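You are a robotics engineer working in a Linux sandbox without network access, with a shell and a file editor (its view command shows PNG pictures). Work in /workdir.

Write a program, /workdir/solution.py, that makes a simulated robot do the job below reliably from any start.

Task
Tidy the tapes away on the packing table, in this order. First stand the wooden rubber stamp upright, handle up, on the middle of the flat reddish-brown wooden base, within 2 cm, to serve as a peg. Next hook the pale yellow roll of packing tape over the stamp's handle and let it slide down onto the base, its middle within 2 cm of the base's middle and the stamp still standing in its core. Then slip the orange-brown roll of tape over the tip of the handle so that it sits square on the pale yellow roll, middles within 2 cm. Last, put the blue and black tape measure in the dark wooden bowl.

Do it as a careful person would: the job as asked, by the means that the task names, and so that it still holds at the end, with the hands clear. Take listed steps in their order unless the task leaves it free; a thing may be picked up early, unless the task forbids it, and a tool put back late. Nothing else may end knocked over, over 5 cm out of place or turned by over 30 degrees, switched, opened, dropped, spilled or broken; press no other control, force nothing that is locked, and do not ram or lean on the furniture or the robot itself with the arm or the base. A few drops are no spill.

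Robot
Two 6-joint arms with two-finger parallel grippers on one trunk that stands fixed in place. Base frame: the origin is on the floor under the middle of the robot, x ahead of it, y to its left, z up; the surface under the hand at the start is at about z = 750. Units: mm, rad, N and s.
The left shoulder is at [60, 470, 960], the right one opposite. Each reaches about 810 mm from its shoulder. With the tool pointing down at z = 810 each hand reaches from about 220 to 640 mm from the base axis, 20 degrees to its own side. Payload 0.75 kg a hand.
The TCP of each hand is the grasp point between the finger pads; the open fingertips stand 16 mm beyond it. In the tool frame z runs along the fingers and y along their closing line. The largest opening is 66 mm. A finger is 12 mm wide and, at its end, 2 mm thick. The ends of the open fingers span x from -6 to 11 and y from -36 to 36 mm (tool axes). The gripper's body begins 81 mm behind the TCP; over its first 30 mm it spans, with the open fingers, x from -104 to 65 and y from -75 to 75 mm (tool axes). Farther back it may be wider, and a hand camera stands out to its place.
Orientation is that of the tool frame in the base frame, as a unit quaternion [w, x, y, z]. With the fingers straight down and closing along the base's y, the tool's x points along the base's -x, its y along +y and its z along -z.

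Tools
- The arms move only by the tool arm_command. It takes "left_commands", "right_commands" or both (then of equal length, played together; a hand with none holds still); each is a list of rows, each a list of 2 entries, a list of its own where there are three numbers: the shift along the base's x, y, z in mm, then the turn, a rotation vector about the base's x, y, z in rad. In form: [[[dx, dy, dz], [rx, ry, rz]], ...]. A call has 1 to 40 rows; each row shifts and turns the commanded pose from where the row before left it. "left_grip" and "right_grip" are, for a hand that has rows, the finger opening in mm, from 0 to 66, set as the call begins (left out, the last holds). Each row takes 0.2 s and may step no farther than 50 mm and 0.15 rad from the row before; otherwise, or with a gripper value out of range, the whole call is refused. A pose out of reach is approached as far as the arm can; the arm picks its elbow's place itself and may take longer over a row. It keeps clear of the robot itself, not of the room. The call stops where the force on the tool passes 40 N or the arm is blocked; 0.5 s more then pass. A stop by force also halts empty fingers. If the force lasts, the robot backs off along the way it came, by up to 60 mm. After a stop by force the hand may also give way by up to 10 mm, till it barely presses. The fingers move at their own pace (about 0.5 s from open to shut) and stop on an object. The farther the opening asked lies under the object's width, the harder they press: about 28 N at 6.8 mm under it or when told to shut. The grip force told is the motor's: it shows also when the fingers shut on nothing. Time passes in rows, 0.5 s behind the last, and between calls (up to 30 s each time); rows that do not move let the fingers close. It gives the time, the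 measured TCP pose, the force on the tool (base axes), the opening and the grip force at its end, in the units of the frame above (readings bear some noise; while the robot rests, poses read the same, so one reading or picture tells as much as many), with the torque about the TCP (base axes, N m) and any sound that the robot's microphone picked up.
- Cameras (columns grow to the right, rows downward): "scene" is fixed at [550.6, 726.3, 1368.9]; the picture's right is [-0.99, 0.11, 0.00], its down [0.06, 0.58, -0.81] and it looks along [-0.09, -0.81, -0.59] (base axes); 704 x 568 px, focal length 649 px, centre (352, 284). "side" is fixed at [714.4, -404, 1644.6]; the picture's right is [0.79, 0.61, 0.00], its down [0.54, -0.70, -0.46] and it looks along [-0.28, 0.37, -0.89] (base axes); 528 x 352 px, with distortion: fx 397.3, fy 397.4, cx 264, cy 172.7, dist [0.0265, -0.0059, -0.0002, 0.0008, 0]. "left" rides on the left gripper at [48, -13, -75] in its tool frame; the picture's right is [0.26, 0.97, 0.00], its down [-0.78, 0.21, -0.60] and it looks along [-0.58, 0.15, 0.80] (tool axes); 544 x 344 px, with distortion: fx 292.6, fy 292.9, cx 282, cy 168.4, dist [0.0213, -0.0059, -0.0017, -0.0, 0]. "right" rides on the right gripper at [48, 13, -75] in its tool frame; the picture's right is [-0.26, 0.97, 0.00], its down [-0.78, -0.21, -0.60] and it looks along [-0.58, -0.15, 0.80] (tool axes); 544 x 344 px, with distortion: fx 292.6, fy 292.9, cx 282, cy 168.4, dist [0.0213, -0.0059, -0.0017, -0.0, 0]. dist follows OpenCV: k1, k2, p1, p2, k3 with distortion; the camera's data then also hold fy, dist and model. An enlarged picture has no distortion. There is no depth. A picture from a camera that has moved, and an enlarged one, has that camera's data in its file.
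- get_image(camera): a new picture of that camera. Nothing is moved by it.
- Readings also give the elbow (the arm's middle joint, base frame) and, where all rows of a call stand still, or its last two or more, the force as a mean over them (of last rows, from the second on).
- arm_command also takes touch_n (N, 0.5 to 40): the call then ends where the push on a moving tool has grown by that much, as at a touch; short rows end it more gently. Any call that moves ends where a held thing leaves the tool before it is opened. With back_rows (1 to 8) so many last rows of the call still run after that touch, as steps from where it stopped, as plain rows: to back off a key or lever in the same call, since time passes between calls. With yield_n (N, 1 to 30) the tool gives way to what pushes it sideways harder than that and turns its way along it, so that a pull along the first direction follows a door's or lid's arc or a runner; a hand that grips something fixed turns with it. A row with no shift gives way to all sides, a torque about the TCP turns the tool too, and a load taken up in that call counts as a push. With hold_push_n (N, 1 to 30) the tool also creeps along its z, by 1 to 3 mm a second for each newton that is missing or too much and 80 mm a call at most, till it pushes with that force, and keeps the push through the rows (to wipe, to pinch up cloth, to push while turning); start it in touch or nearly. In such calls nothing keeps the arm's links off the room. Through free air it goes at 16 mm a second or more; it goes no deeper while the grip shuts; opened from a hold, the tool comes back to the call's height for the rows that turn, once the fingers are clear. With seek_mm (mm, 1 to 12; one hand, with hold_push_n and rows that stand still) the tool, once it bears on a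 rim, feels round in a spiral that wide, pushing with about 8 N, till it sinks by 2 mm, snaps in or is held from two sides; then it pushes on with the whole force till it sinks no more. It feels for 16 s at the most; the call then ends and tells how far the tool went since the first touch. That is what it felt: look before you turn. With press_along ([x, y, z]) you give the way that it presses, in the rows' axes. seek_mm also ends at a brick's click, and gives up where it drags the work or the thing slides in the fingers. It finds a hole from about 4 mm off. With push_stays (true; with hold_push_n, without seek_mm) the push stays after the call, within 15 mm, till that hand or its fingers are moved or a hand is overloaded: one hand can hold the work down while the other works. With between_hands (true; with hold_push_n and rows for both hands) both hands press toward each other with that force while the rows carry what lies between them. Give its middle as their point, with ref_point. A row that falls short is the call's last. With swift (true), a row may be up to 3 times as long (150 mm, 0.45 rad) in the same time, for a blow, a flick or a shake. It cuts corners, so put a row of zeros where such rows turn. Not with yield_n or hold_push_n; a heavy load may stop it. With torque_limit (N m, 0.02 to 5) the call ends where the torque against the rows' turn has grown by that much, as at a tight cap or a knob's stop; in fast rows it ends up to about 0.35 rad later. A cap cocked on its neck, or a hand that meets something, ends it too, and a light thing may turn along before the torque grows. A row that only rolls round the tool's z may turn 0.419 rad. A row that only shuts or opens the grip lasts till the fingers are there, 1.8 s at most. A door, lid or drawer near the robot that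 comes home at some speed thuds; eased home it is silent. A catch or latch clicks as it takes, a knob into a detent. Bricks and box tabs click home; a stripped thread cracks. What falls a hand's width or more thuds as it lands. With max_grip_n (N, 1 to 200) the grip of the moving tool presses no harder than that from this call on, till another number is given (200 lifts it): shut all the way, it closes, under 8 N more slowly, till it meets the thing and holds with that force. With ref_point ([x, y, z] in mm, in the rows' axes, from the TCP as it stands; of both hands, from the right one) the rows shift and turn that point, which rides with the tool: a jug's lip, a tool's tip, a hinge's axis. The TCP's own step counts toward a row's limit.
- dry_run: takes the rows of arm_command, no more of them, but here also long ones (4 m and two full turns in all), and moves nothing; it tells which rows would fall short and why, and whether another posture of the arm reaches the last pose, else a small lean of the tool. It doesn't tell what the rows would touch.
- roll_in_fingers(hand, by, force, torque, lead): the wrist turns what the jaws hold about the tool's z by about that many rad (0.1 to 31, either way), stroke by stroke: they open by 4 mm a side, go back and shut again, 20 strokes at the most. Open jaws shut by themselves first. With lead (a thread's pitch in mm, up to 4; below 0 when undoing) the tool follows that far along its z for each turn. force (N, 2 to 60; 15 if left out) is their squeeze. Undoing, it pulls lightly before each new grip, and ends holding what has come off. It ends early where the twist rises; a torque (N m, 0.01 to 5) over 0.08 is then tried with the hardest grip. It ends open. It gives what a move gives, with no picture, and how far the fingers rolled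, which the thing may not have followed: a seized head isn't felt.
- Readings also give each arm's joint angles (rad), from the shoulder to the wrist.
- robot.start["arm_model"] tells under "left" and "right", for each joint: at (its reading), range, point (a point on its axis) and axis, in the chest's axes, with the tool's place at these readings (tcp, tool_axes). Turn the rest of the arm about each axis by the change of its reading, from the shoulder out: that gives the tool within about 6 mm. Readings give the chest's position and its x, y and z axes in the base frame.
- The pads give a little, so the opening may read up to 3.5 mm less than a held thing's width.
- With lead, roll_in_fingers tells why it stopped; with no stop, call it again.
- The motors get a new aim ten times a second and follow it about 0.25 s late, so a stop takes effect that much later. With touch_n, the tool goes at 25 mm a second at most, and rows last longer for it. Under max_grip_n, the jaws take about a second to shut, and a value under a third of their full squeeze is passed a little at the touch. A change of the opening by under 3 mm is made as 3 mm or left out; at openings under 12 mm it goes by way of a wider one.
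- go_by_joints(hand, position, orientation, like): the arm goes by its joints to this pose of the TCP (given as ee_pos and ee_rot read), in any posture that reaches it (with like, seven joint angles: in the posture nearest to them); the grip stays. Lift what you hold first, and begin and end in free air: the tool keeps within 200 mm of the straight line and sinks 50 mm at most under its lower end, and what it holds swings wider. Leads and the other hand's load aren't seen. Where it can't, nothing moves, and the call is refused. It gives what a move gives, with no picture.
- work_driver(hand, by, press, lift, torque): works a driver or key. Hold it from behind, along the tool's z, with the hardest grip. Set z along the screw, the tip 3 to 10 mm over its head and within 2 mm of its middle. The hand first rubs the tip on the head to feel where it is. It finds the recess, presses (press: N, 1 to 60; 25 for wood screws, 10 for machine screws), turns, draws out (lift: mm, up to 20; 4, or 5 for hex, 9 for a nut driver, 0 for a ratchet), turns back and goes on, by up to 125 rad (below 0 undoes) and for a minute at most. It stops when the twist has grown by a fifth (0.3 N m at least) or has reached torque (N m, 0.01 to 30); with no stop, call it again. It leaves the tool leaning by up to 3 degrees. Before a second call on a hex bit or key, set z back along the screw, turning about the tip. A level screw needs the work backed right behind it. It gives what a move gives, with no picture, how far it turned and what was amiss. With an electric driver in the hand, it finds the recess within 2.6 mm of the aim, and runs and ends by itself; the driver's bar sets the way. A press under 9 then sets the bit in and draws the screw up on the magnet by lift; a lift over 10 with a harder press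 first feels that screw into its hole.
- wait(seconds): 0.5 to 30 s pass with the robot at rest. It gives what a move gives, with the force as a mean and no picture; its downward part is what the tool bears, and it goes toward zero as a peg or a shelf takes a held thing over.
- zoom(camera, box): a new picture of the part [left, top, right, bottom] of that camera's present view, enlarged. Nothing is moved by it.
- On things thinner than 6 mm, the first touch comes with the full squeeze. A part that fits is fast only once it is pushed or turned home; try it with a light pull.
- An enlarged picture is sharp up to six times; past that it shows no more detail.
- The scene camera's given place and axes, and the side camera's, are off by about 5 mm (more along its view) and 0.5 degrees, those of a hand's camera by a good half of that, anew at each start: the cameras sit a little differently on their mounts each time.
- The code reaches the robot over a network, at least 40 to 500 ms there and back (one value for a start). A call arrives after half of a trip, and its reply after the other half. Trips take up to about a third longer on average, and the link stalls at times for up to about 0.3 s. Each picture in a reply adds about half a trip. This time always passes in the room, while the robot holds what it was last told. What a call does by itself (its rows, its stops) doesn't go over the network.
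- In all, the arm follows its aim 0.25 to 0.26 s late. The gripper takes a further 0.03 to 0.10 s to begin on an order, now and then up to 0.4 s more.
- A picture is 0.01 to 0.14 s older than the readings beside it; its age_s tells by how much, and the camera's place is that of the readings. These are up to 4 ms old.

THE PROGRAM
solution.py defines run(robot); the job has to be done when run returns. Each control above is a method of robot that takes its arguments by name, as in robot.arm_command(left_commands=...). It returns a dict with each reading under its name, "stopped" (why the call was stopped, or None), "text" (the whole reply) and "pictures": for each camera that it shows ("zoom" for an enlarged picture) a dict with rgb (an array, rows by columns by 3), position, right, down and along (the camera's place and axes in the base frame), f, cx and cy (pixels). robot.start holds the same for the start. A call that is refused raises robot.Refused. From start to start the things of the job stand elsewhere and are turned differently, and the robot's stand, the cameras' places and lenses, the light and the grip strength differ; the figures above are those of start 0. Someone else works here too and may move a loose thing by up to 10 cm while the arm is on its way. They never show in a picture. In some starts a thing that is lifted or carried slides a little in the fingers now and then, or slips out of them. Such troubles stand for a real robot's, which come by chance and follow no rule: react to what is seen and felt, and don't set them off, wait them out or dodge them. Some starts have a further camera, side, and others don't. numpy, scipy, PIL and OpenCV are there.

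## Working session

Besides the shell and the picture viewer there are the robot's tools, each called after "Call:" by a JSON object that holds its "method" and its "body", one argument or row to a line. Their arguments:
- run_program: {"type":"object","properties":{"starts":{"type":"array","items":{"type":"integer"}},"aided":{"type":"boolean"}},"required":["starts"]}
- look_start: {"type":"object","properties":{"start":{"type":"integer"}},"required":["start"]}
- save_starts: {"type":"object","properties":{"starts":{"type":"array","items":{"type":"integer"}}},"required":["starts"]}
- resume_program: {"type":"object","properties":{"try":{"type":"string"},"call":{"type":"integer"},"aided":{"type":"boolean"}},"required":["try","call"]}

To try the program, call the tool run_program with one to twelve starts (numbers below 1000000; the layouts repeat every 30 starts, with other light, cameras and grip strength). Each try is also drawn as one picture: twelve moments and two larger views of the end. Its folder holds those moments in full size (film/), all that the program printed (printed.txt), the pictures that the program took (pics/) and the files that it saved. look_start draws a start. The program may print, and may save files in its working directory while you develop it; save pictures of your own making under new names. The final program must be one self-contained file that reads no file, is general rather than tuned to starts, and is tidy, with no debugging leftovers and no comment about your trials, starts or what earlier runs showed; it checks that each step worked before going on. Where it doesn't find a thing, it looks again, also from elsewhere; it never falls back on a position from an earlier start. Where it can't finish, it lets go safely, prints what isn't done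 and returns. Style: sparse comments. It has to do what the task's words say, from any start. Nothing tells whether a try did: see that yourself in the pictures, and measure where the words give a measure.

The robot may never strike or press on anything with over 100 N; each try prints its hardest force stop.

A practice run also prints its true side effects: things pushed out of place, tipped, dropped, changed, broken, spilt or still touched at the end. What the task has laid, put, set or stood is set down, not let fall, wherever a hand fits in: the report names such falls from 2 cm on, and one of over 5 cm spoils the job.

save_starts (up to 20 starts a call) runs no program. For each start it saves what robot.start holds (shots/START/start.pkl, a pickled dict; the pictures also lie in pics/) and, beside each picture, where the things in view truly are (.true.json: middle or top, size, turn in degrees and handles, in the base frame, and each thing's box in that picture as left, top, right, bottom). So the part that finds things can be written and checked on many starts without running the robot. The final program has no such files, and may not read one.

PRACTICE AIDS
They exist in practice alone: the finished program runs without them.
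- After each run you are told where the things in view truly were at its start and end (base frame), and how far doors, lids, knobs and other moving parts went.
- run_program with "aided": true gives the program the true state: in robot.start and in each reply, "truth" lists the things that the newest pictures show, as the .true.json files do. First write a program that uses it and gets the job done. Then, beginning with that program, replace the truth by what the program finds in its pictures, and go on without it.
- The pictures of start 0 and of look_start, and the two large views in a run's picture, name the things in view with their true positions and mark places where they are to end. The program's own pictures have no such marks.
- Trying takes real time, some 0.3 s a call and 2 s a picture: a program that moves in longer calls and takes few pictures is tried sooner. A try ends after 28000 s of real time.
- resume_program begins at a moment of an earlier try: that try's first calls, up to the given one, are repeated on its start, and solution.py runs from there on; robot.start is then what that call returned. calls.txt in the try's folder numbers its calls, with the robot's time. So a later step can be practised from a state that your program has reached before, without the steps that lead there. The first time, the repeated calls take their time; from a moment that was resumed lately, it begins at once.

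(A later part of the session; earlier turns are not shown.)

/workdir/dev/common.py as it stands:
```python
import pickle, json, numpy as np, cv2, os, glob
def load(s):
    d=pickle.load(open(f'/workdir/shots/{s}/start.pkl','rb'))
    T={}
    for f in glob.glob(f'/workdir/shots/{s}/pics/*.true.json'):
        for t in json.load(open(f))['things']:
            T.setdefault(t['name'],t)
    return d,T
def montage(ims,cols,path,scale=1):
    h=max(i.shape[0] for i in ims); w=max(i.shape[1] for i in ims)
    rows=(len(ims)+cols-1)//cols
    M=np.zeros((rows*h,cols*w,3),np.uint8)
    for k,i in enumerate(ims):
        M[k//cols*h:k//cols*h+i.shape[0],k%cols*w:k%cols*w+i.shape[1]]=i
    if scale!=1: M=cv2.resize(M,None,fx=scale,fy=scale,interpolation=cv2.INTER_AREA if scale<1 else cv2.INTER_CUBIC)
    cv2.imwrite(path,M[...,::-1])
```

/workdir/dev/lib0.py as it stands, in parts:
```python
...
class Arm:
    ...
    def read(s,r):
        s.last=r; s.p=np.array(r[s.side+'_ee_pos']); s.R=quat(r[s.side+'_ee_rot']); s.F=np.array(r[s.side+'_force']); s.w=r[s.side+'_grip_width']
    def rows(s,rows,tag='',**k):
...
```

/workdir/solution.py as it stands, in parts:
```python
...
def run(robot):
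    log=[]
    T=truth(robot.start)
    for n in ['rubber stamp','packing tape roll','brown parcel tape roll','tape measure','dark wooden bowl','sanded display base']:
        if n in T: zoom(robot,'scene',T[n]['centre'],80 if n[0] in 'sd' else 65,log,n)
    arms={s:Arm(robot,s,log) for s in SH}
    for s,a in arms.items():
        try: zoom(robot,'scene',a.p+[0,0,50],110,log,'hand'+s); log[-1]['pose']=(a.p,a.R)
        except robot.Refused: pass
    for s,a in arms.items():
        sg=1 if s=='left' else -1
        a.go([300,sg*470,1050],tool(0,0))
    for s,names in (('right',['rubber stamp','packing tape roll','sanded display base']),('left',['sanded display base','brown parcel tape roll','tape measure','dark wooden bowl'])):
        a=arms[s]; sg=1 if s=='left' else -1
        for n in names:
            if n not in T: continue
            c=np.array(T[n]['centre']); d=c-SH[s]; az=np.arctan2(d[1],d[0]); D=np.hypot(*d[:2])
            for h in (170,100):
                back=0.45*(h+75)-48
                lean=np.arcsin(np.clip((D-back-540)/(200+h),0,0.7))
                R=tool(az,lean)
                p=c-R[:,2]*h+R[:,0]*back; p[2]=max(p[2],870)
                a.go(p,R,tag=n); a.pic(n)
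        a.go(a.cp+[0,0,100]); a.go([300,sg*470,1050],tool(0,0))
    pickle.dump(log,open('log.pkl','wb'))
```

View /workdir/dev/a.png

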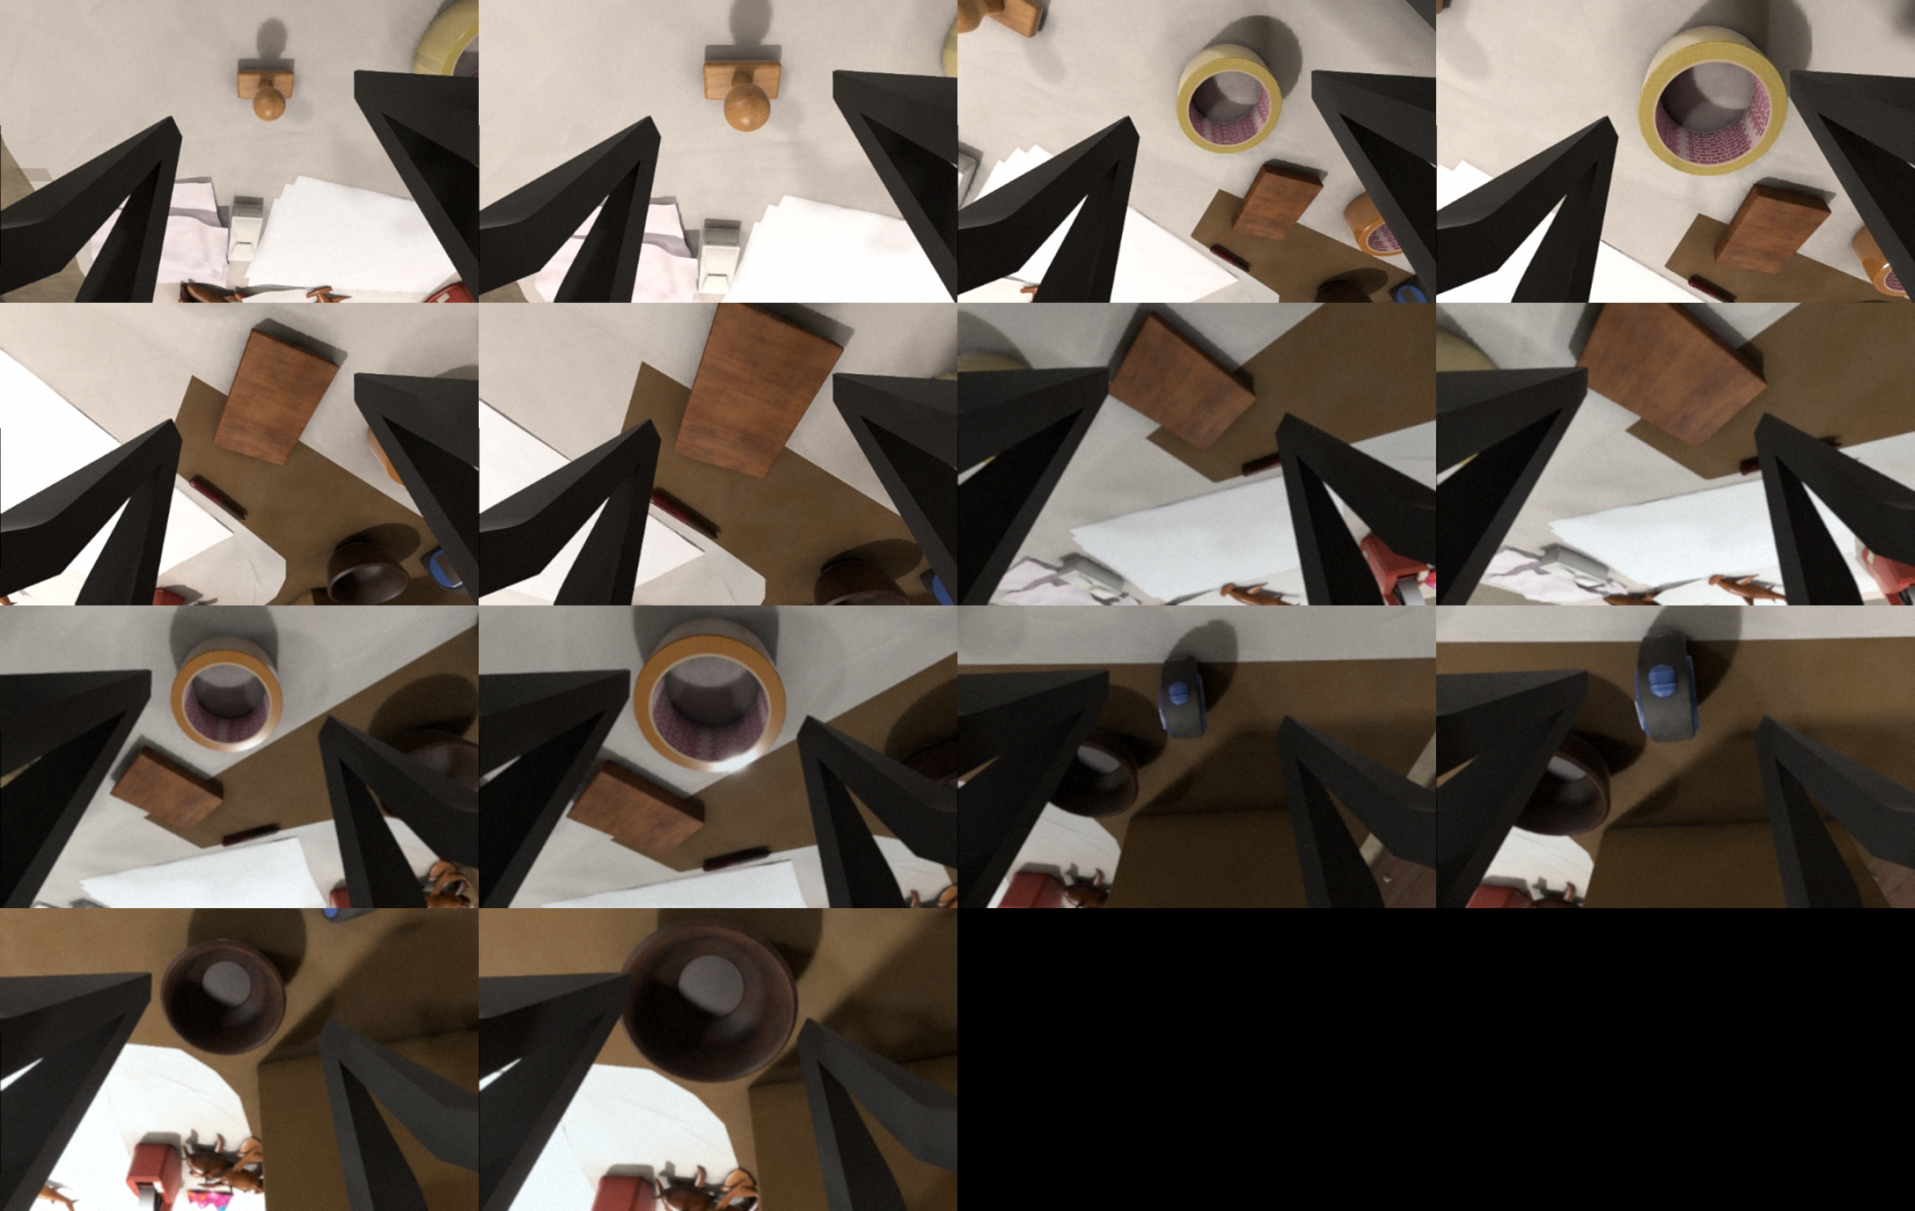

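View /workdir/dev/b.png

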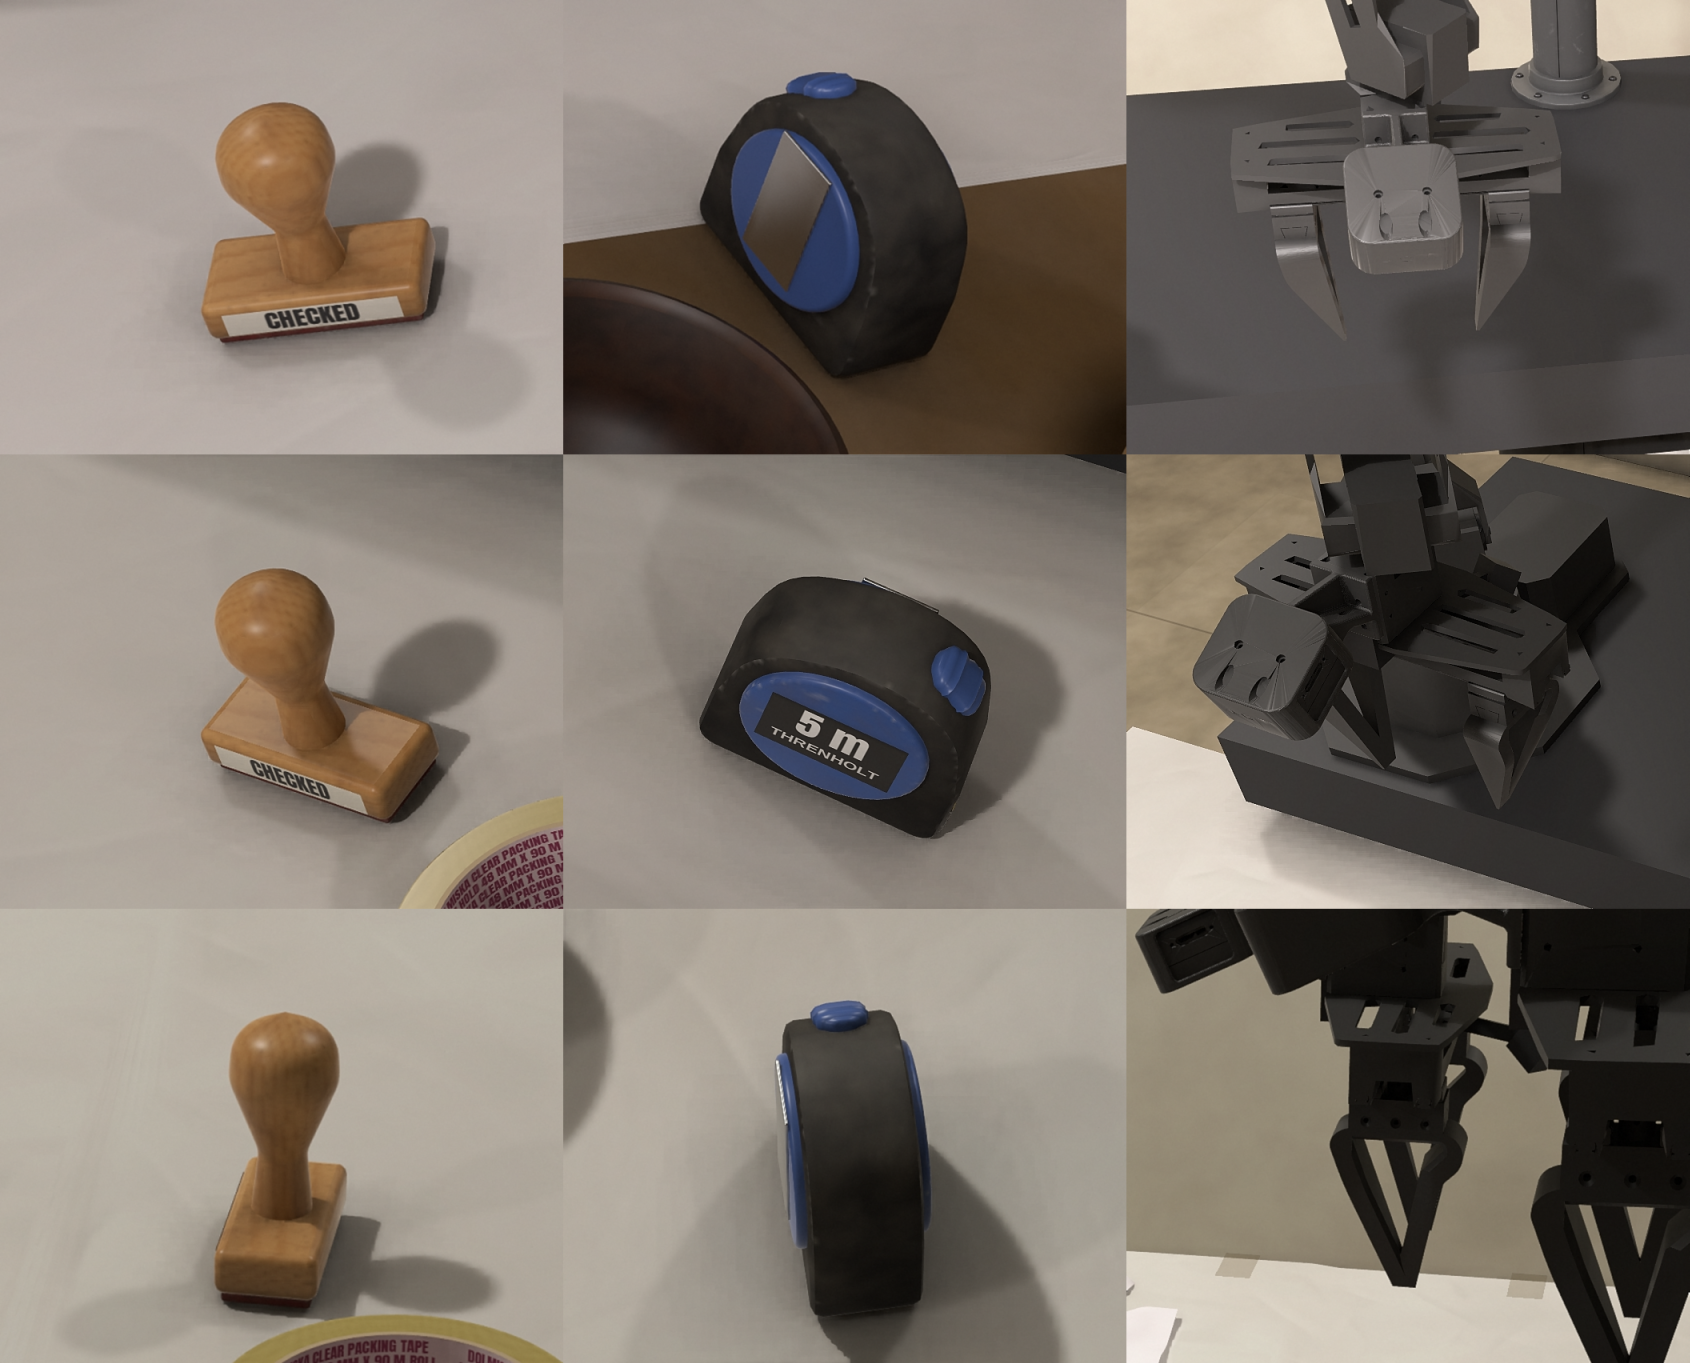

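```bash
cd /workdir/dev; cat >> common.py <<'E'
def proj(p,X):
    d=np.array(X,float)-p['position']; z=d@p['along']
    return np.stack([p['cx']+p['f']*(d@p['right'])/z-.5, p['cy']+p['f']*(d@p['down'])/z-.5],-1)
def rectify(p,o,ex,ey,xr,yr,s=5,gain=1):
    xs=np.arange(xr[0],xr[1],1/s); ys=np.arange(yr[1],yr[0],-1/s)
    X=np.array(o)+xs[None,:,None]*np.array(ex)+ys[:,None,None]*np.array(ey)
    uv=proj(p,X).astype(np.float32)
    im=cv2.remap(p['rgb'],uv[...,0],uv[...,1],cv2.INTER_CUBIC)
    im=(255*(im/255.)**(1/gain)).astype(np.uint8)
    o=im.copy()
    for x in range(int(np.ceil(xr[0]/10))*10,xr[1],10):
        u=int((x-xr[0])*s); cv2.line(o,(u,0),(u,9999),(0,255,0),1); cv2.putText(im,str(x),(u+1,12),0,.4,(255,0,0),1)
    for y in range(int(np.ceil(yr[0]/10))*10,yr[1],10):
        v=int((yr[1]-y)*s); cv2.line(o,(0,v),(9999,v),(0,255,0),1); cv2.putText(im,str(y),(1,v),0,.4,(255,0,0),1)
    return cv2.addWeighted(im,.75,o,.25,0)
def logof(path): return pickle.load(open(path,'rb'))
E
python3 -c "
from common import *
ims=[]
for s,side in ((28,-1),(4,1)):
    o=logof('../runs/006_start%d/log.pkl'%s); _,T=load(s)
    r=[r for r in o if r['tag']=='tape measure'][0]; t=T['tape measure']; a=np.radians(t['yaw'])
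    ex=np.array([np.cos(a),np.sin(a),0]); ey=np.array([-np.sin(a),np.cos(a),0]); c=np.array(t['centre']); c[2]=750
    side=np.sign((r['pic']['position']-c)@ey); print(side)
    ims.append(rectify(r['pic'],c+side*14*ey,ex,[0,0,1],(-55,55),(-20,90),gain=1.6))
for s,ax in ((4,1),(35,0)):
    o=logof('../runs/006_start%d/log.pkl'%s)
    r=[r for r in o if r['tag']=='handright'][0]; p,R=r['pose']
    if ax==1: ims.append(rectify(r['pic'],p-R[:,0]*8,R[:,1],-R[:,2],(-80,80),(-35,105),s=4,gain=1.6))
    else: ims.append(rectify(r['pic'],p+R[:,1]*33,R[:,0],-R[:,2],(-80,80),(-35,105),s=4,gain=2))
for s in (35,28):
    o=logof('../runs/006_start%d/log.pkl'%s); _,T=load(s)
    r=[r for r in o if r['tag']=='rubber stamp'][0]; c=np.array(T['rubber stamp']['centre']); c[2]=750
    v=r['pic']['position']-c; ex=np.cross([0,0,1],v); ex/=np.linalg.norm(ex)
    ims.append(rectify(r['pic'],c,ex,[0,0,1],(-55,55),(-20,90),gain=1.2))
montage(ims,3,'a.png')
"
```

```text
-1.0
1.0
```

View /workdir/dev/a.png

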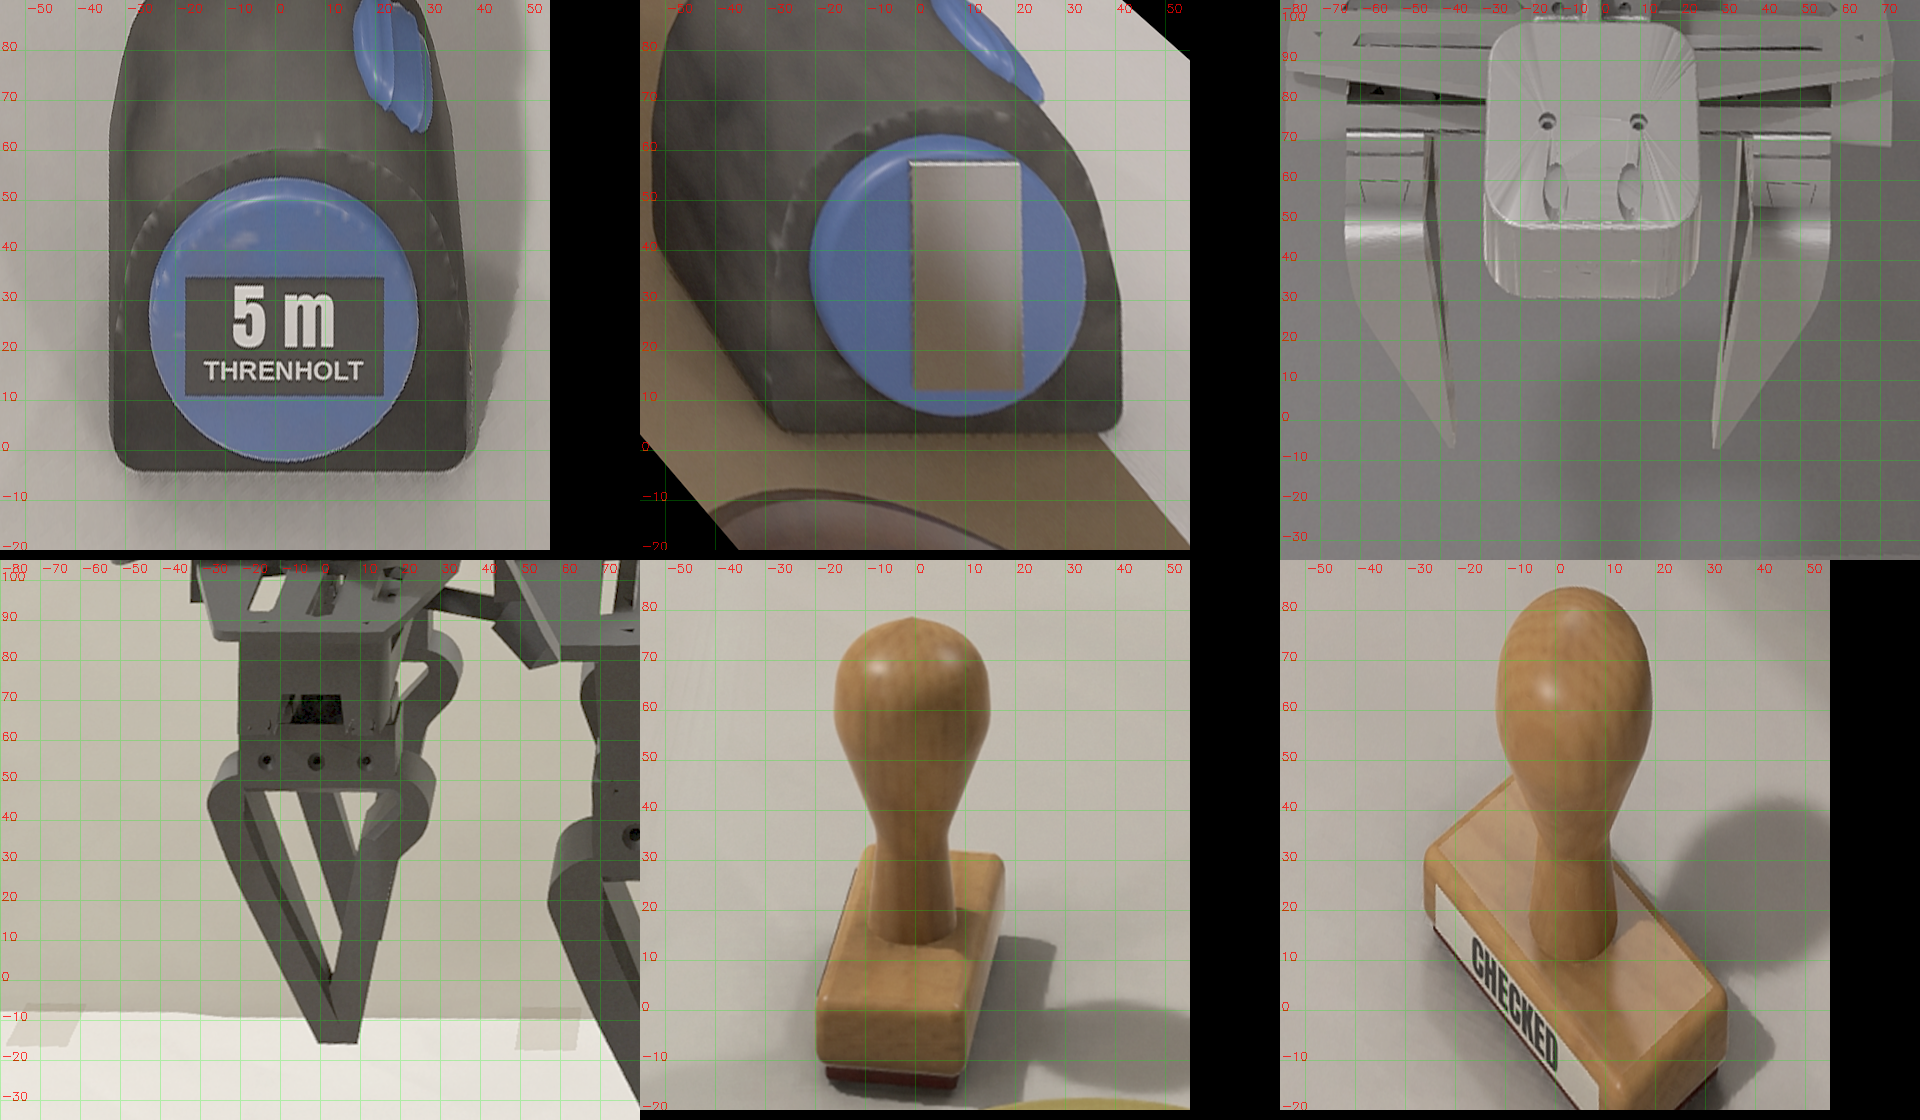

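```bash
mkdir -p /workdir/src; cd /workdir/src; cat > a_head.py <<'E'
"""Stand the stamp on the base, stack both tape rolls over it, put the tape measure in the bowl.

Things are found by fitting their outlines to the pictures. The fixed cameras give rough places;
the hand cameras measure target and load relative to the fingers, and so the hand's true tilt too.
"""
import cv2
import numpy as np
from scipy.spatial import ConvexHull
from scipy.spatial.transform import Rotation

TABLE = 750.0
X, Y, Z = np.eye(3)


# ---------------------------------------------------------------- geometry

def unit(v):
    return v / np.maximum(np.linalg.norm(v, axis=-1, keepdims=True), 1e-9)


def turn(rotvec):
    return Rotation.from_rotvec(rotvec).as_matrix()


def rotvec(R):
    return Rotation.from_matrix(R).as_rotvec()


def angle(a, b):
    return np.arctan2(np.linalg.norm(np.cross(a, b)), a @ b)


def swing(a, b):
    """The shortest turn that takes direction a to direction b."""
    return turn(unit(np.cross(a, b)) * angle(a, b))


def flat(v):
    return v * (X + Y)


def apart(a, b):
    return np.linalg.norm(flat(a - b), axis=-1)


def bearing(v):
    return np.arctan2(v[1], v[0])


class Pose:
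    def __init__(self, p=(0, 0, 0), R=np.eye(3)):
        self.p, self.R = np.array(p, float), np.array(R, float)

    def __call__(self, points):
        return np.asarray(points) @ self.R.T + self.p

    def __matmul__(self, other):
        return Pose(self(other.p), self.R @ other.R)

    def inv(self):
        return Pose(-self.p @ self.R, self.R.T)

    def shifted(self, by):
        return Pose(self.p + by, self.R)

    def turned(self, R, about):
        return Pose(about + R @ (self.p - about), R @ self.R)

    @property
    def up(self):
        return self.R[:, 2]

E
cat > b_models.py <<'E'

# ---------------------------------------------------------------- shapes of the things

def ring(r, z, n=48):
    a = np.arange(n) * 2 * np.pi / n
    return np.c_[r * np.cos(a), r * np.sin(a), np.full(n, z)]


def lathe(profile, n=48):
    return np.vstack([ring(r, z, n) for r, z in profile])


def rectangle(x, y, z):
    return np.array([[x, y, z], [-x, y, z], [-x, -y, z], [x, -y, z]], float)


def disc(r, y, z, n=32):
    return ring(r, y, n)[:, [0, 2, 1]] + z * Z


def along_loop(corners, step):
    """Evenly spaced points of a closed polygon, and its direction at each."""
    sides = np.roll(corners, -1, 0) - corners
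    lengths = np.linalg.norm(sides, axis=1)
    ends = np.cumsum(lengths)
    s = np.arange(step / 2, ends[-1], step)
    i = np.searchsorted(ends, s)
    ways = unit(sides[i])
    return corners[i] + ways * (s - ends[i] + lengths[i])[:, None], ways


class Solid:
    """The convex hull of some corners, rounded off by a radius, less a convex hollow."""

    def __init__(self, corners, rounding=0.0, hollow=None):
        self.corners, self.rounding = np.array(corners, float), rounding
        self.planes = np.unique(ConvexHull(self.corners).equations.round(3), axis=0)
        self.hollow = None if hollow is None else Solid(hollow)

    def crossing(self, points, eye, grown):
        """Where the sight lines from the points enter and leave the hull, in mm."""
        rate = unit(eye - points) @ self.planes[:, :3].T
        rate[np.abs(rate) < 1e-6] = 1e-6
        at = (grown - points @ self.planes[:, :3].T - self.planes[:, 3]) / rate
        return np.where(rate < 0, at, 0).max(1).clip(0), np.where(rate > 0, at, 1e6).min(1)

    def hides(self, points, eye, margin):
        near, far = self.crossing(points, eye, 0.6 * self.rounding + margin)
        hidden = np.minimum(far, np.linalg.norm(eye - points, axis=1)) > near
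        if self.hollow:
            enter, leave = self.hollow.crossing(points, eye, -margin)
            hidden &= (enter > near) | (leave < far)
        return hidden

    def silhouette(self, eye, step):
        middle = self.corners.mean(0)
        rays = (self.corners - eye) @ swing(Z, unit(middle - eye))
        image = rays[:, :2] / rays[:, 2:].clip(1)
        hull = cv2.convexHull(np.float32(1000 * image), returnPoints=False)[:, 0]
        points, ways = along_loop(self.corners[hull], step)
        out = unit(np.cross(ways, points - eye))
        out *= np.sign(np.sum(out * (points - middle), 1))[:, None]
        return points + self.rounding * out, ways


class Shape:
    """Solids, lines that show on them, and spots of known colour. The origin is mid-foot."""

    def __init__(self, name, solids, lines, spots, radius, height, yaw_period, step=4.0):
        self.name, self.solids, self.spots, self.step = name, solids, spots, step
        self.radius, self.height, self.yaw_period = radius, height, yaw_period
        self.lines = [along_loop(line, step) for line in lines]
        self.middle = height / 2 * Z

    def hides(self, pose, points, eye, margin):
        back = pose.inv()
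        points, eye = back(points), back(eye)
        return np.any([s.hides(points, eye, margin) for s in self.solids], axis=0)

    def edges(self, pose, eye):
        local_eye = pose.inv()(eye)
        parts = [s.silhouette(local_eye, self.step) for s in self.solids] + self.lines
        points = pose(np.vstack([p for p, _ in parts]))
        ways = np.vstack([w for _, w in parts]) @ pose.R.T
        seen = ~self.hides(pose, points, eye, -0.3)
        return points[seen], ways[seen]


def roll_shape(name, colour):
    body = Solid(lathe([(49.3, 0), (49.3, 48)]), hollow=lathe([(38.1, -5), (38.1, 53)]))
    lines = [ring(49.1, 48), ring(39.9, 48), ring(38.1, 48), ring(38.1, 0)]
    spots = {colour: np.vstack([ring(44.5, 48, 24), ring(49.3, 30, 12)]), 'print': ring(38, 34, 16)}
    return Shape(name, [body], lines, spots, 50, 48, 0, step=5.0)


def stamp_shape():
    head = [(7.2, 36), (14.6, 57), (15.8, 62), (15.7, 66), (14.0, 70.5), (10.6, 74.3), (5.5, 76.8), (0.5, 77.8)]
    solids = [Solid(np.vstack([rectangle(28, 10, 7), rectangle(28, 10, 17)]), rounding=3.0),
              Solid(lathe([(9, 20), (7.2, 36)], 16)), Solid(lathe(head, 32))]
    spots = {'beech': np.vstack([ring(14.5, 69.5, 8), ring(8, 76, 6), ring(13, 52, 6),
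                                 rectangle(25, 6, 20), rectangle(17, 6, 20)])}
    return Shape('stamp', solids, [], spots, 33, 78, np.pi, step=3.0)


def base_shape():
    body = Solid(np.vstack([rectangle(41, 58.5, 1.5), rectangle(41, 58.5, 18.5)]), rounding=1.5)
    grid = np.array([[x, y, 20] for x in np.linspace(-35, 35, 5) for y in np.linspace(-52, 52, 6)])
    return Shape('base', [body], [rectangle(42, 59.5, 19.6)], {'teak': grid}, 73, 20, np.pi, step=5.0)


def measure_shape():
    arch = [(31.5 * np.cos(a), 31 + 31.5 * np.sin(a)) for a in np.radians(np.arange(0, 181, 15))]
    outline = arch + [(-33, 3), (33, 3)]
    body = Solid([[x, y, z] for x, z in outline for y in (-11, 11)], rounding=3.0)
    faces = [disc(27.3, y, 30.5) for y in (-14.5, 14.5)]
    blue = [disc(23, y, 30.5, 12)[[0, 1, 2, 4, 5, 6, 7, 8, 10, 11]] for y in (-16, 16)]
    button = np.array([[x, y, z] for x, z in ((19, 62), (25, 57)) for y in (-3, 3)])
    black = disc(34.5, 0, 31, 16)[[0, 1, 3, 4, 5, 6, 7, 8]]
    spots = {'blue': np.vstack(blue + [button]), 'black': np.vstack([black + 8 * Y, black - 8 * Y])}
    return Shape('tape measure', [body], faces, spots, 38, 67, 2 * np.pi)


def bowl_shape():
    body = Solid(lathe([(30, 0), (41, 13), (50, 29), (55, 43), (57.3, 55.5)]),
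                 hollow=lathe([(23.5, 7), (37, 15), (46, 29), (51, 43), (53.3, 56.5), (54, 62)]))
    spots = {'dark wood': np.vstack([ring(55, 56.5, 16), ring(50, 43, 16), ring(42, 24, 12)])}
    return Shape('bowl', [body], [ring(57, 56), ring(23.5, 7)], spots, 58, 57, 0, step=5.0)


def finger_shape(side):
    sections = [(16, -6, 6, 2), (-40, -28, 28, 26), (-75, -26, 26, 30)]
    corners = [[x, side * y, z] for z, x0, x1, thick in sections for x in (x0, x1) for y in (0, thick)]
    return Shape('finger', [Solid(corners)], [], {}, 0, 0, 0)


STAMP, BASE, MEASURE, BOWL = stamp_shape(), base_shape(), measure_shape(), bowl_shape()
YELLOW, BROWN = roll_shape('yellow roll', 'yellow'), roll_shape('brown roll', 'orange')
THINGS = [YELLOW, BROWN, BASE, STAMP, BOWL, MEASURE]
FINGERS = {side: finger_shape(side) for side in (-1, 1)}

E
cat > c_vision.py <<'E'

# ---------------------------------------------------------------- seeing

# Mean and spread of log(R/G), log(G/B) and log(brightness), all relative to the white paper.
COLOURS = {
    'yellow': ((0.08, 0.55, -0.25), (0.06, 0.22, 0.4)),
    'orange': ((0.45, 0.7, -0.5), (0.12, 0.3, 0.4)),
    'print': ((0.3, -0.12, -0.7), (0.15, 0.12, 0.5)),
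    'beech': ((0.38, 0.55, -0.35), (0.08, 0.15, 0.4)),
    'teak': ((0.5, 0.45, -0.8), (0.1, 0.15, 0.4)),
    'blue': ((-0.35, -0.5, -0.8), (0.2, 0.2, 0.6)),
    'black': ((0.0, 0.0, -1.4), (0.08, 0.1, 0.5)),
    'dark wood': ((0.25, 0.08, -1.6), (0.15, 0.12, 0.5)),
}
OPPONENT = np.float32([[0.33, 0.33, 0.33], [1.5, -1.5, 0], [0, 1.2, -1.2]])


def blur(image, sigma):
    return cv2.GaussianBlur(image, (0, 0), sigma)


def read_at(image, uv):
    uv = np.float32(uv)
    values = cv2.remap(image, uv.reshape(-1, uv.shape[-2], 2), None, cv2.INTER_LINEAR,
                       borderMode=cv2.BORDER_REPLICATE)
    return values.reshape(uv.shape[:-1] + image.shape[2:])


def paper_white(rgb):
    pixels = rgb[::3, ::3].reshape(-1, 3) + 1
    low = pixels.min(1)
    pale = pixels[(low > 0.72 * pixels.max(1)) & (low >= np.percentile(low, 50))]
    if len(pale) < 50:
        return np.full(3, np.percentile(pixels, 99), np.float32)
    pale = pale[pale.min(1) > 0.6 * np.percentile(pale.min(1), 90)]
    unclipped = pale[pale.max(1) < 250]
    return np.median(unclipped if len(unclipped) >= 50 else pale, axis=0)


class View:
    """A picture with its camera. `blockers` are (shape, pose, margin) that may hide things."""

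    def __init__(self, picture, correction=Pose(), blockers=()):
        rgb = picture['rgb']
        self.f = np.array([picture['f'], picture.get('fy', picture['f'])])
        self.centre = np.array([picture['cx'], picture['cy']]) - 0.5
        if 'dist' in picture:
            K = np.array([[self.f[0], 0, self.centre[0]], [0, self.f[1], self.centre[1]], [0, 0, 1]])
            maps = cv2.initUndistortRectifyMap(K, np.array(picture['dist'], float), None, K,
                                               rgb.shape[1::-1], cv2.CV_32FC1)
            rgb = cv2.remap(rgb, *maps, cv2.INTER_LINEAR, borderMode=cv2.BORDER_REPLICATE)
        axes = Rotation.from_matrix(np.c_[picture['right'], picture['down'], picture['along']]).as_matrix()
        self.camera = correction @ Pose(picture['position'], axes)
        self.eye = self.camera.p
        self.size = np.array(rgb.shape[1::-1])
        self.rgb = np.float32(rgb) / paper_white(np.float32(rgb))
        self.blockers = list(blockers)
        self.cache = {}

    def cached(self, key, make):
        if key not in self.cache:
            self.cache[key] = make()
        return self.cache[key]

    def project(self, points):
        local = (points - self.eye) @ self.camera.R
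        return self.centre + self.f * local[..., :2] / local[..., 2:].clip(1)

    def holds(self, uv, border=3):
        return np.all((uv >= border) & (uv <= self.size - 1 - border), axis=-1)

    def shows(self, points):
        seen = self.holds(self.project(points))
        for shape, pose, margin in self.blockers:
            seen &= ~shape.hides(pose, points, self.eye, margin)
        return seen

    def scale(self, point):
        """Pixels to the millimetre."""
        return self.f[0] / max((point - self.eye) @ self.camera.R[:, 2], 40)

    def normals(self, points, ways):
        return unit(self.project(points + 0.1 * ways) - self.project(points))[:, ::-1] * [1, -1]

    def likeness(self, colour):
        def logs():
            rgb = np.log(blur(self.rgb, 1.0) + 0.02)
            return np.dstack([rgb[..., 0] - rgb[..., 1], rgb[..., 1] - rgb[..., 2], rgb.mean(2)])

        def make():
            mean, spread = np.float32(COLOURS[colour])
            return 1 / (1 + (np.sum(((self.cached('logs', logs) - mean) / spread) ** 2, 2) / 8) ** 2)
        return self.cached(colour, make)

    def gradient(self, sigma):
        """Colour gradient relative to the brightness, as (rows, columns, 3) along x and along y."""
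        def make():
            image = blur(self.rgb, sigma) @ OPPONENT.T
            level = blur(image[..., 0], 2 * sigma)[..., None] + 0.12
            return [cv2.Sobel(image, -1, *d) * np.float32(np.hypot(sigma, 0.8) / 8) / level for d in ((1, 0), (0, 1))]
        return self.cached(('gradient', sigma), make)

    def edge_field(self, reach):
        """Edge directions as doubled-angle vectors, spread over `reach` pixels."""
        def make():
            sigma = 0.8 if reach < 4 else 1.6
            gx, gy = self.gradient(sigma)
            xx, yy, xy = (gx * gx).sum(2), (gy * gy).sum(2), (gx * gy).sum(2)
            field = np.dstack([xx - yy, 2 * xy]) / (xx + yy + 0.05 ** 2)[..., None]
            field = blur(field, reach) * np.float32(np.hypot(1, reach / sigma / 2))
            return field / np.maximum(np.linalg.norm(field, axis=2, keepdims=True), 1)
        return self.cached(('field', reach), make)

    def nearest_edges(self, uv, normals, reach):
        """For each point, the offset along its normal to the likeliest edge, and that edge's clarity."""
        sigma = 0.8 if reach < 8 else 1.6
        steps = np.linspace(-reach - 1, reach + 1, int(min(4 * reach, 40)) + 5)
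        at = uv[:, None] + steps[:, None] * normals[:, None]
        gx, gy = (read_at(g, at) for g in self.gradient(sigma))
        nx, ny = normals.T[:, :, None, None]
        across = np.linalg.norm(gx * nx + gy * ny, axis=2)
        aside = np.linalg.norm(gx * ny - gy * nx, axis=2)
        before, here, after = across[:, :-2], across[:, 1:-1], across[:, 2:]
        clarity = here ** 2 / (here ** 2 + 4 * aside[:, 1:-1] ** 2 + 0.025 ** 2) * (here >= before) * (here > after)
        best = np.argmax(clarity * here ** 0.3 * np.exp(-(steps[1:-1] / reach) ** 2), axis=1)
        pick = np.arange(len(uv)), best
        peak = 0.5 * (after - before)[pick] / np.maximum((2 * here - before - after)[pick], 1e-6)
        return steps[best + 1] + peak.clip(-0.5, 0.5) * (steps[1] - steps[0]), clarity[pick]

    def spots(self, shape, pose):
        spots = {}
        for colour, points in shape.spots.items():
            points = pose(points)
            spots[colour] = points[~shape.hides(pose, points, self.eye, -1.0)]
        return spots


class Sighting:
    """A fitted pose, with the shares of the outline and of the colours that the picture bears out."""

    def __init__(self, view, shape, pose):
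        self.pose, self.outline, self.colour = pose, 0.0, 0.0
        points, ways = shape.edges(pose, view.eye)
        seen = view.shows(points)
        self.in_view = seen.mean() if len(seen) else 0.0
        if seen.sum() >= 12:
            slack = max(1.2, 0.7 * view.scale(pose(shape.middle)))
            offsets, clarity = view.nearest_edges(view.project(points[seen]),
                                                  view.normals(points[seen], ways[seen]), 1.5 * slack)
            self.outline = np.mean(np.minimum(1.3 * clarity, 1) / (1 + (offsets / slack) ** 4))
            likeness = []
            for colour, spots in view.spots(shape, pose).items():
                spots = spots[view.shows(spots)]
                if len(spots):
                    likeness.extend(read_at(view.likeness(colour), view.project(spots)))
            self.colour = np.mean(likeness) if len(likeness) >= 3 else 0.0
        self.score = self.outline * np.sqrt(self.colour) * min(1, self.in_view / 0.5) ** 0.5


def fit(view, shape, start, loose, reaches=(5, 4, 3, 2, 1.3, 1, 1)):
    """Pull the shape's edges onto the picture's. `loose` is how far, in mm along and rad about
    the base axes, the pose may be expected to lie from `start`."""
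    pose, stiffness = start, np.diag(1 / np.square(loose))
    for reach in reaches:
        middle = pose(shape.middle)
        points, ways = shape.edges(pose, view.eye)
        seen = view.shows(points)
        if seen.sum() < 12:
            break
        points, normals = points[seen], view.normals(points[seen], ways[seen])
        uv, reach = view.project(points), max(1.5, reach * view.scale(middle))
        offsets, clarity = view.nearest_edges(uv, normals, reach)
        pull = np.stack([np.sum((view.project(points + 0.1 * a) - uv) * normals, 1) * 10 for a in (X, Y, Z)], 1)
        J = np.c_[pull, np.cross(points - middle, pull)]
        strayed = np.r_[middle - start(shape.middle), rotvec(pose.R @ start.R.T)]
        noise, step = max(0.5, reach / 5), np.zeros(6)
        for width in (3, 2, 1.5, 1.5):
            weight = clarity / (1 + ((offsets - J @ step) / (width * noise)) ** 2) ** 2
            weight *= min(1, 40 / len(points)) / noise ** 2
            step = np.linalg.solve(J.T * weight @ J + stiffness, J.T @ (weight * offsets) - stiffness @ strayed)
        pose = pose.turned(turn(step[3:]), middle).shifted(step[:3])
    return Sighting(view, shape, pose)


def upright(shape, z=TABLE):
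    yaws = np.arange(0, shape.yaw_period - 0.01, np.radians(15)) if shape.yaw_period else [0]
    return [Pose(z * Z, turn(yaw * Z)) for yaw in yaws]


def search(view, shape, stances, low, high, loose, keep=6):
    """The best sighting of the shape in one of these stances, its middle between two corners."""
    grid = np.stack(np.meshgrid(*(np.arange(a, b + 1, 5.0) for a, b in zip(low[:2], high[:2])), [0.0]), -1)
    height = stances[0](shape.middle)[2] * Z
    tiles = [grid[i:i + 20, j:j + 20].reshape(-1, 3)
             for i in range(0, grid.shape[0], 20) for j in range(0, grid.shape[1], 20)]
    guesses = []
    for tile in tiles:
        tile = tile[view.holds(view.project(tile + height), -10)]
        if len(tile) == 0:
            continue
        here = tile.mean(0)
        field = view.edge_field(float(np.clip(2 ** round(np.log2(2.5 * view.scale(here + height))), 1, 8)))
        for stance in stances:
            pose = stance.shifted(here - flat(stance(shape.middle)))
            shifts = (tile - here)[:, None]
            spots = view.spots(shape, pose)
            colour = sum(read_at(view.likeness(c), view.project(p + shifts)).sum(1)
                         for c, p in spots.items() if len(p)) / sum(map(len, spots.values()))
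            if colour.max() < 0.15:
                break
            shifts, colour = shifts[colour > 0.7 * colour.max()], colour[colour > 0.7 * colour.max()]
            points, ways = shape.edges(pose, view.eye)
            nx, ny = view.normals(points, ways).T
            uv = view.project(points + shifts)
            match = np.sum(read_at(field, uv) * np.c_[nx * nx - ny * ny, 2 * nx * ny], 2)
            score = np.mean(match * view.holds(uv), 1) * np.sqrt(colour)
            guesses.append((score.max(), pose.shifted(shifts[score.argmax(), 0])))
    chosen = []
    for _, pose in sorted(guesses, key=lambda g: -g[0]):
        if len(chosen) < keep and sum(apart(pose.p, c.p) < 20 for c in chosen) < 3:
            chosen.append(pose)
    return max((fit(view, shape, pose, loose) for pose in chosen), key=lambda s: s.score, default=None)

E
cd ../dev; cat > V.py <<'E'
import glob
from common import *
for f in sorted(glob.glob('/workdir/src/[a-c]_*.py')): exec(open(f).read())
np.set_printoptions(precision=1,suppress=True,linewidth=200)
NAMES={'rubber stamp':STAMP,'packing tape roll':YELLOW,'brown parcel tape roll':BROWN,'tape measure':MEASURE,'dark wooden bowl':BOWL,'sanded display base':BASE}
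def tpose(t):
    c=np.array(t['centre'],float); c[2]=t['foot_top_z'][0]
    return Pose(c,turn(Z*np.radians(t['yaw'])))
def quat(q): return Rotation.from_quat([q[1],q[2],q[3],q[0]]).as_matrix()
def fingers(read,side,m=3):
    T=Pose(read[side+'_ee_pos'],quat(read[side+'_ee_rot'])); w=read[side+'_grip_width']
    return [(FINGERS[s],T@Pose(s*w/2*Y),m) for s in (-1,1)],T
def draw(v,items,scale=1,gain=1.3,crop=None):
    im=(np.clip(v.rgb*0.75,0,1)**(1/gain)*255).astype(np.uint8)
    im=cv2.resize(im,None,fx=scale,fy=scale,interpolation=cv2.INTER_CUBIC)
    for sh,pose,col in items:
        P,W=sh.edges(pose,v.eye); s=v.shows(P) if sh.name!='finger' else np.ones(len(P),bool)
        for q in (v.project(P[s])+.5)*scale-.5:
            if abs(q).max()<5000: cv2.circle(im,(int(round(q[0]*8)),int(round(q[1]*8))),8,col,-1,cv2.LINE_AA,3)
    return im
E
cat > t1.py <<'E'
from V import *
import time
ims=[]
for s in (4,28,35):
    o=logof('../runs/006_start%d/log.pkl'%s); _,T=load(s)
    for r in o:
        if r['tag'] in NAMES and 'side' not in r:
            sh=NAMES[r['tag']]; v=View(r['pic']); tp=tpose(T[r['tag']]); t0=time.time()
            g=search(v,sh,[Pose(750*Z,tp.R)],tp.p-25,tp.p+25,[50,50,3,.005,.005,.1])
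            print(s,sh.name,g.pose.p-tp.p,np.degrees(rotvec(g.pose.R@tp.R.T)),'%.2f %.2f %.2f'%(g.outline,g.colour,time.time()-t0))
            if sh is not BROWN and (s==4 or sh in (STAMP,MEASURE,BOWL)): ims.append(draw(v,[(sh,g.pose,(0,255,0))]))
montage(ims,4,'a.png',0.7)
E
python3 t1.py
```

```text
4 stamp [-1.3  4.   3.8] [ 0.1 -0.2  0.1] 0.75 0.75 0.11
4 yellow roll [-8.6  1.5 -0.4] [ 0.1  0.2 -0.3] 0.94 0.95 0.10
4 brown roll [-8.   1.5  0.5] [ 0.   0.2 -3.2] 0.94 0.89 0.10
4 tape measure [-6.2 -1.4  5.6] [-0.4 -0.1  1.7] 0.65 0.91 0.09
4 bowl [-0.1 -4.7  9. ] [-0.   0.2 -0.8] 0.78 0.83 0.09
4 base [-10.5   2.1  -2.7] [0.2 0.1 0.1] 0.86 0.98 0.09
28 stamp [-1.4  3.7  1.7] [ 0.  -0.3  4.8] 0.78 0.59 0.09
28 yellow roll [-2.4  1.3  0.3] [-0.1 -0.  -1.5] 0.95 0.89 0.10
28 brown roll [0.3 2.1 0.1] [-0.1 -0.1 -0.7] 0.95 0.90 0.10
28 tape measure [3.5 1.1 1.6] [-0.  -0.5 -0.2] 0.62 0.96 0.10
28 bowl [-1.3 -1.2 -7. ] [-0.1 -0.1  2.6] 0.62 0.85 0.09
28 base [-2.2  1.  -1.5] [-0.2 -0.1 -0.8] 0.93 0.97 0.09
35 stamp [ 1.  -2.1 -2.1] [ 0.   0.  -4.1] 0.72 0.64 0.09
35 yellow roll [ 0.6 -1.7 -0.9] [-0.1 -0.  -2.3] 0.93 0.97 0.10
35 brown roll [ 0.1 -0.6 -1. ] [-0.2 -0.1  0. ] 0.95 0.91 0.10
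35 tape measure [-2.7  0.3  3.6] [ 0.1 -0.2  0. ] 0.71 0.73 0.09
35 bowl [-4.8  8.3  7.5] [-0.2 -0.  -0.8] 0.76 0.84 0.11
35 base [ 0.4 -0.3 -0.8] [-0.3  0.  -0.5] 0.91 0.91 0.09
```

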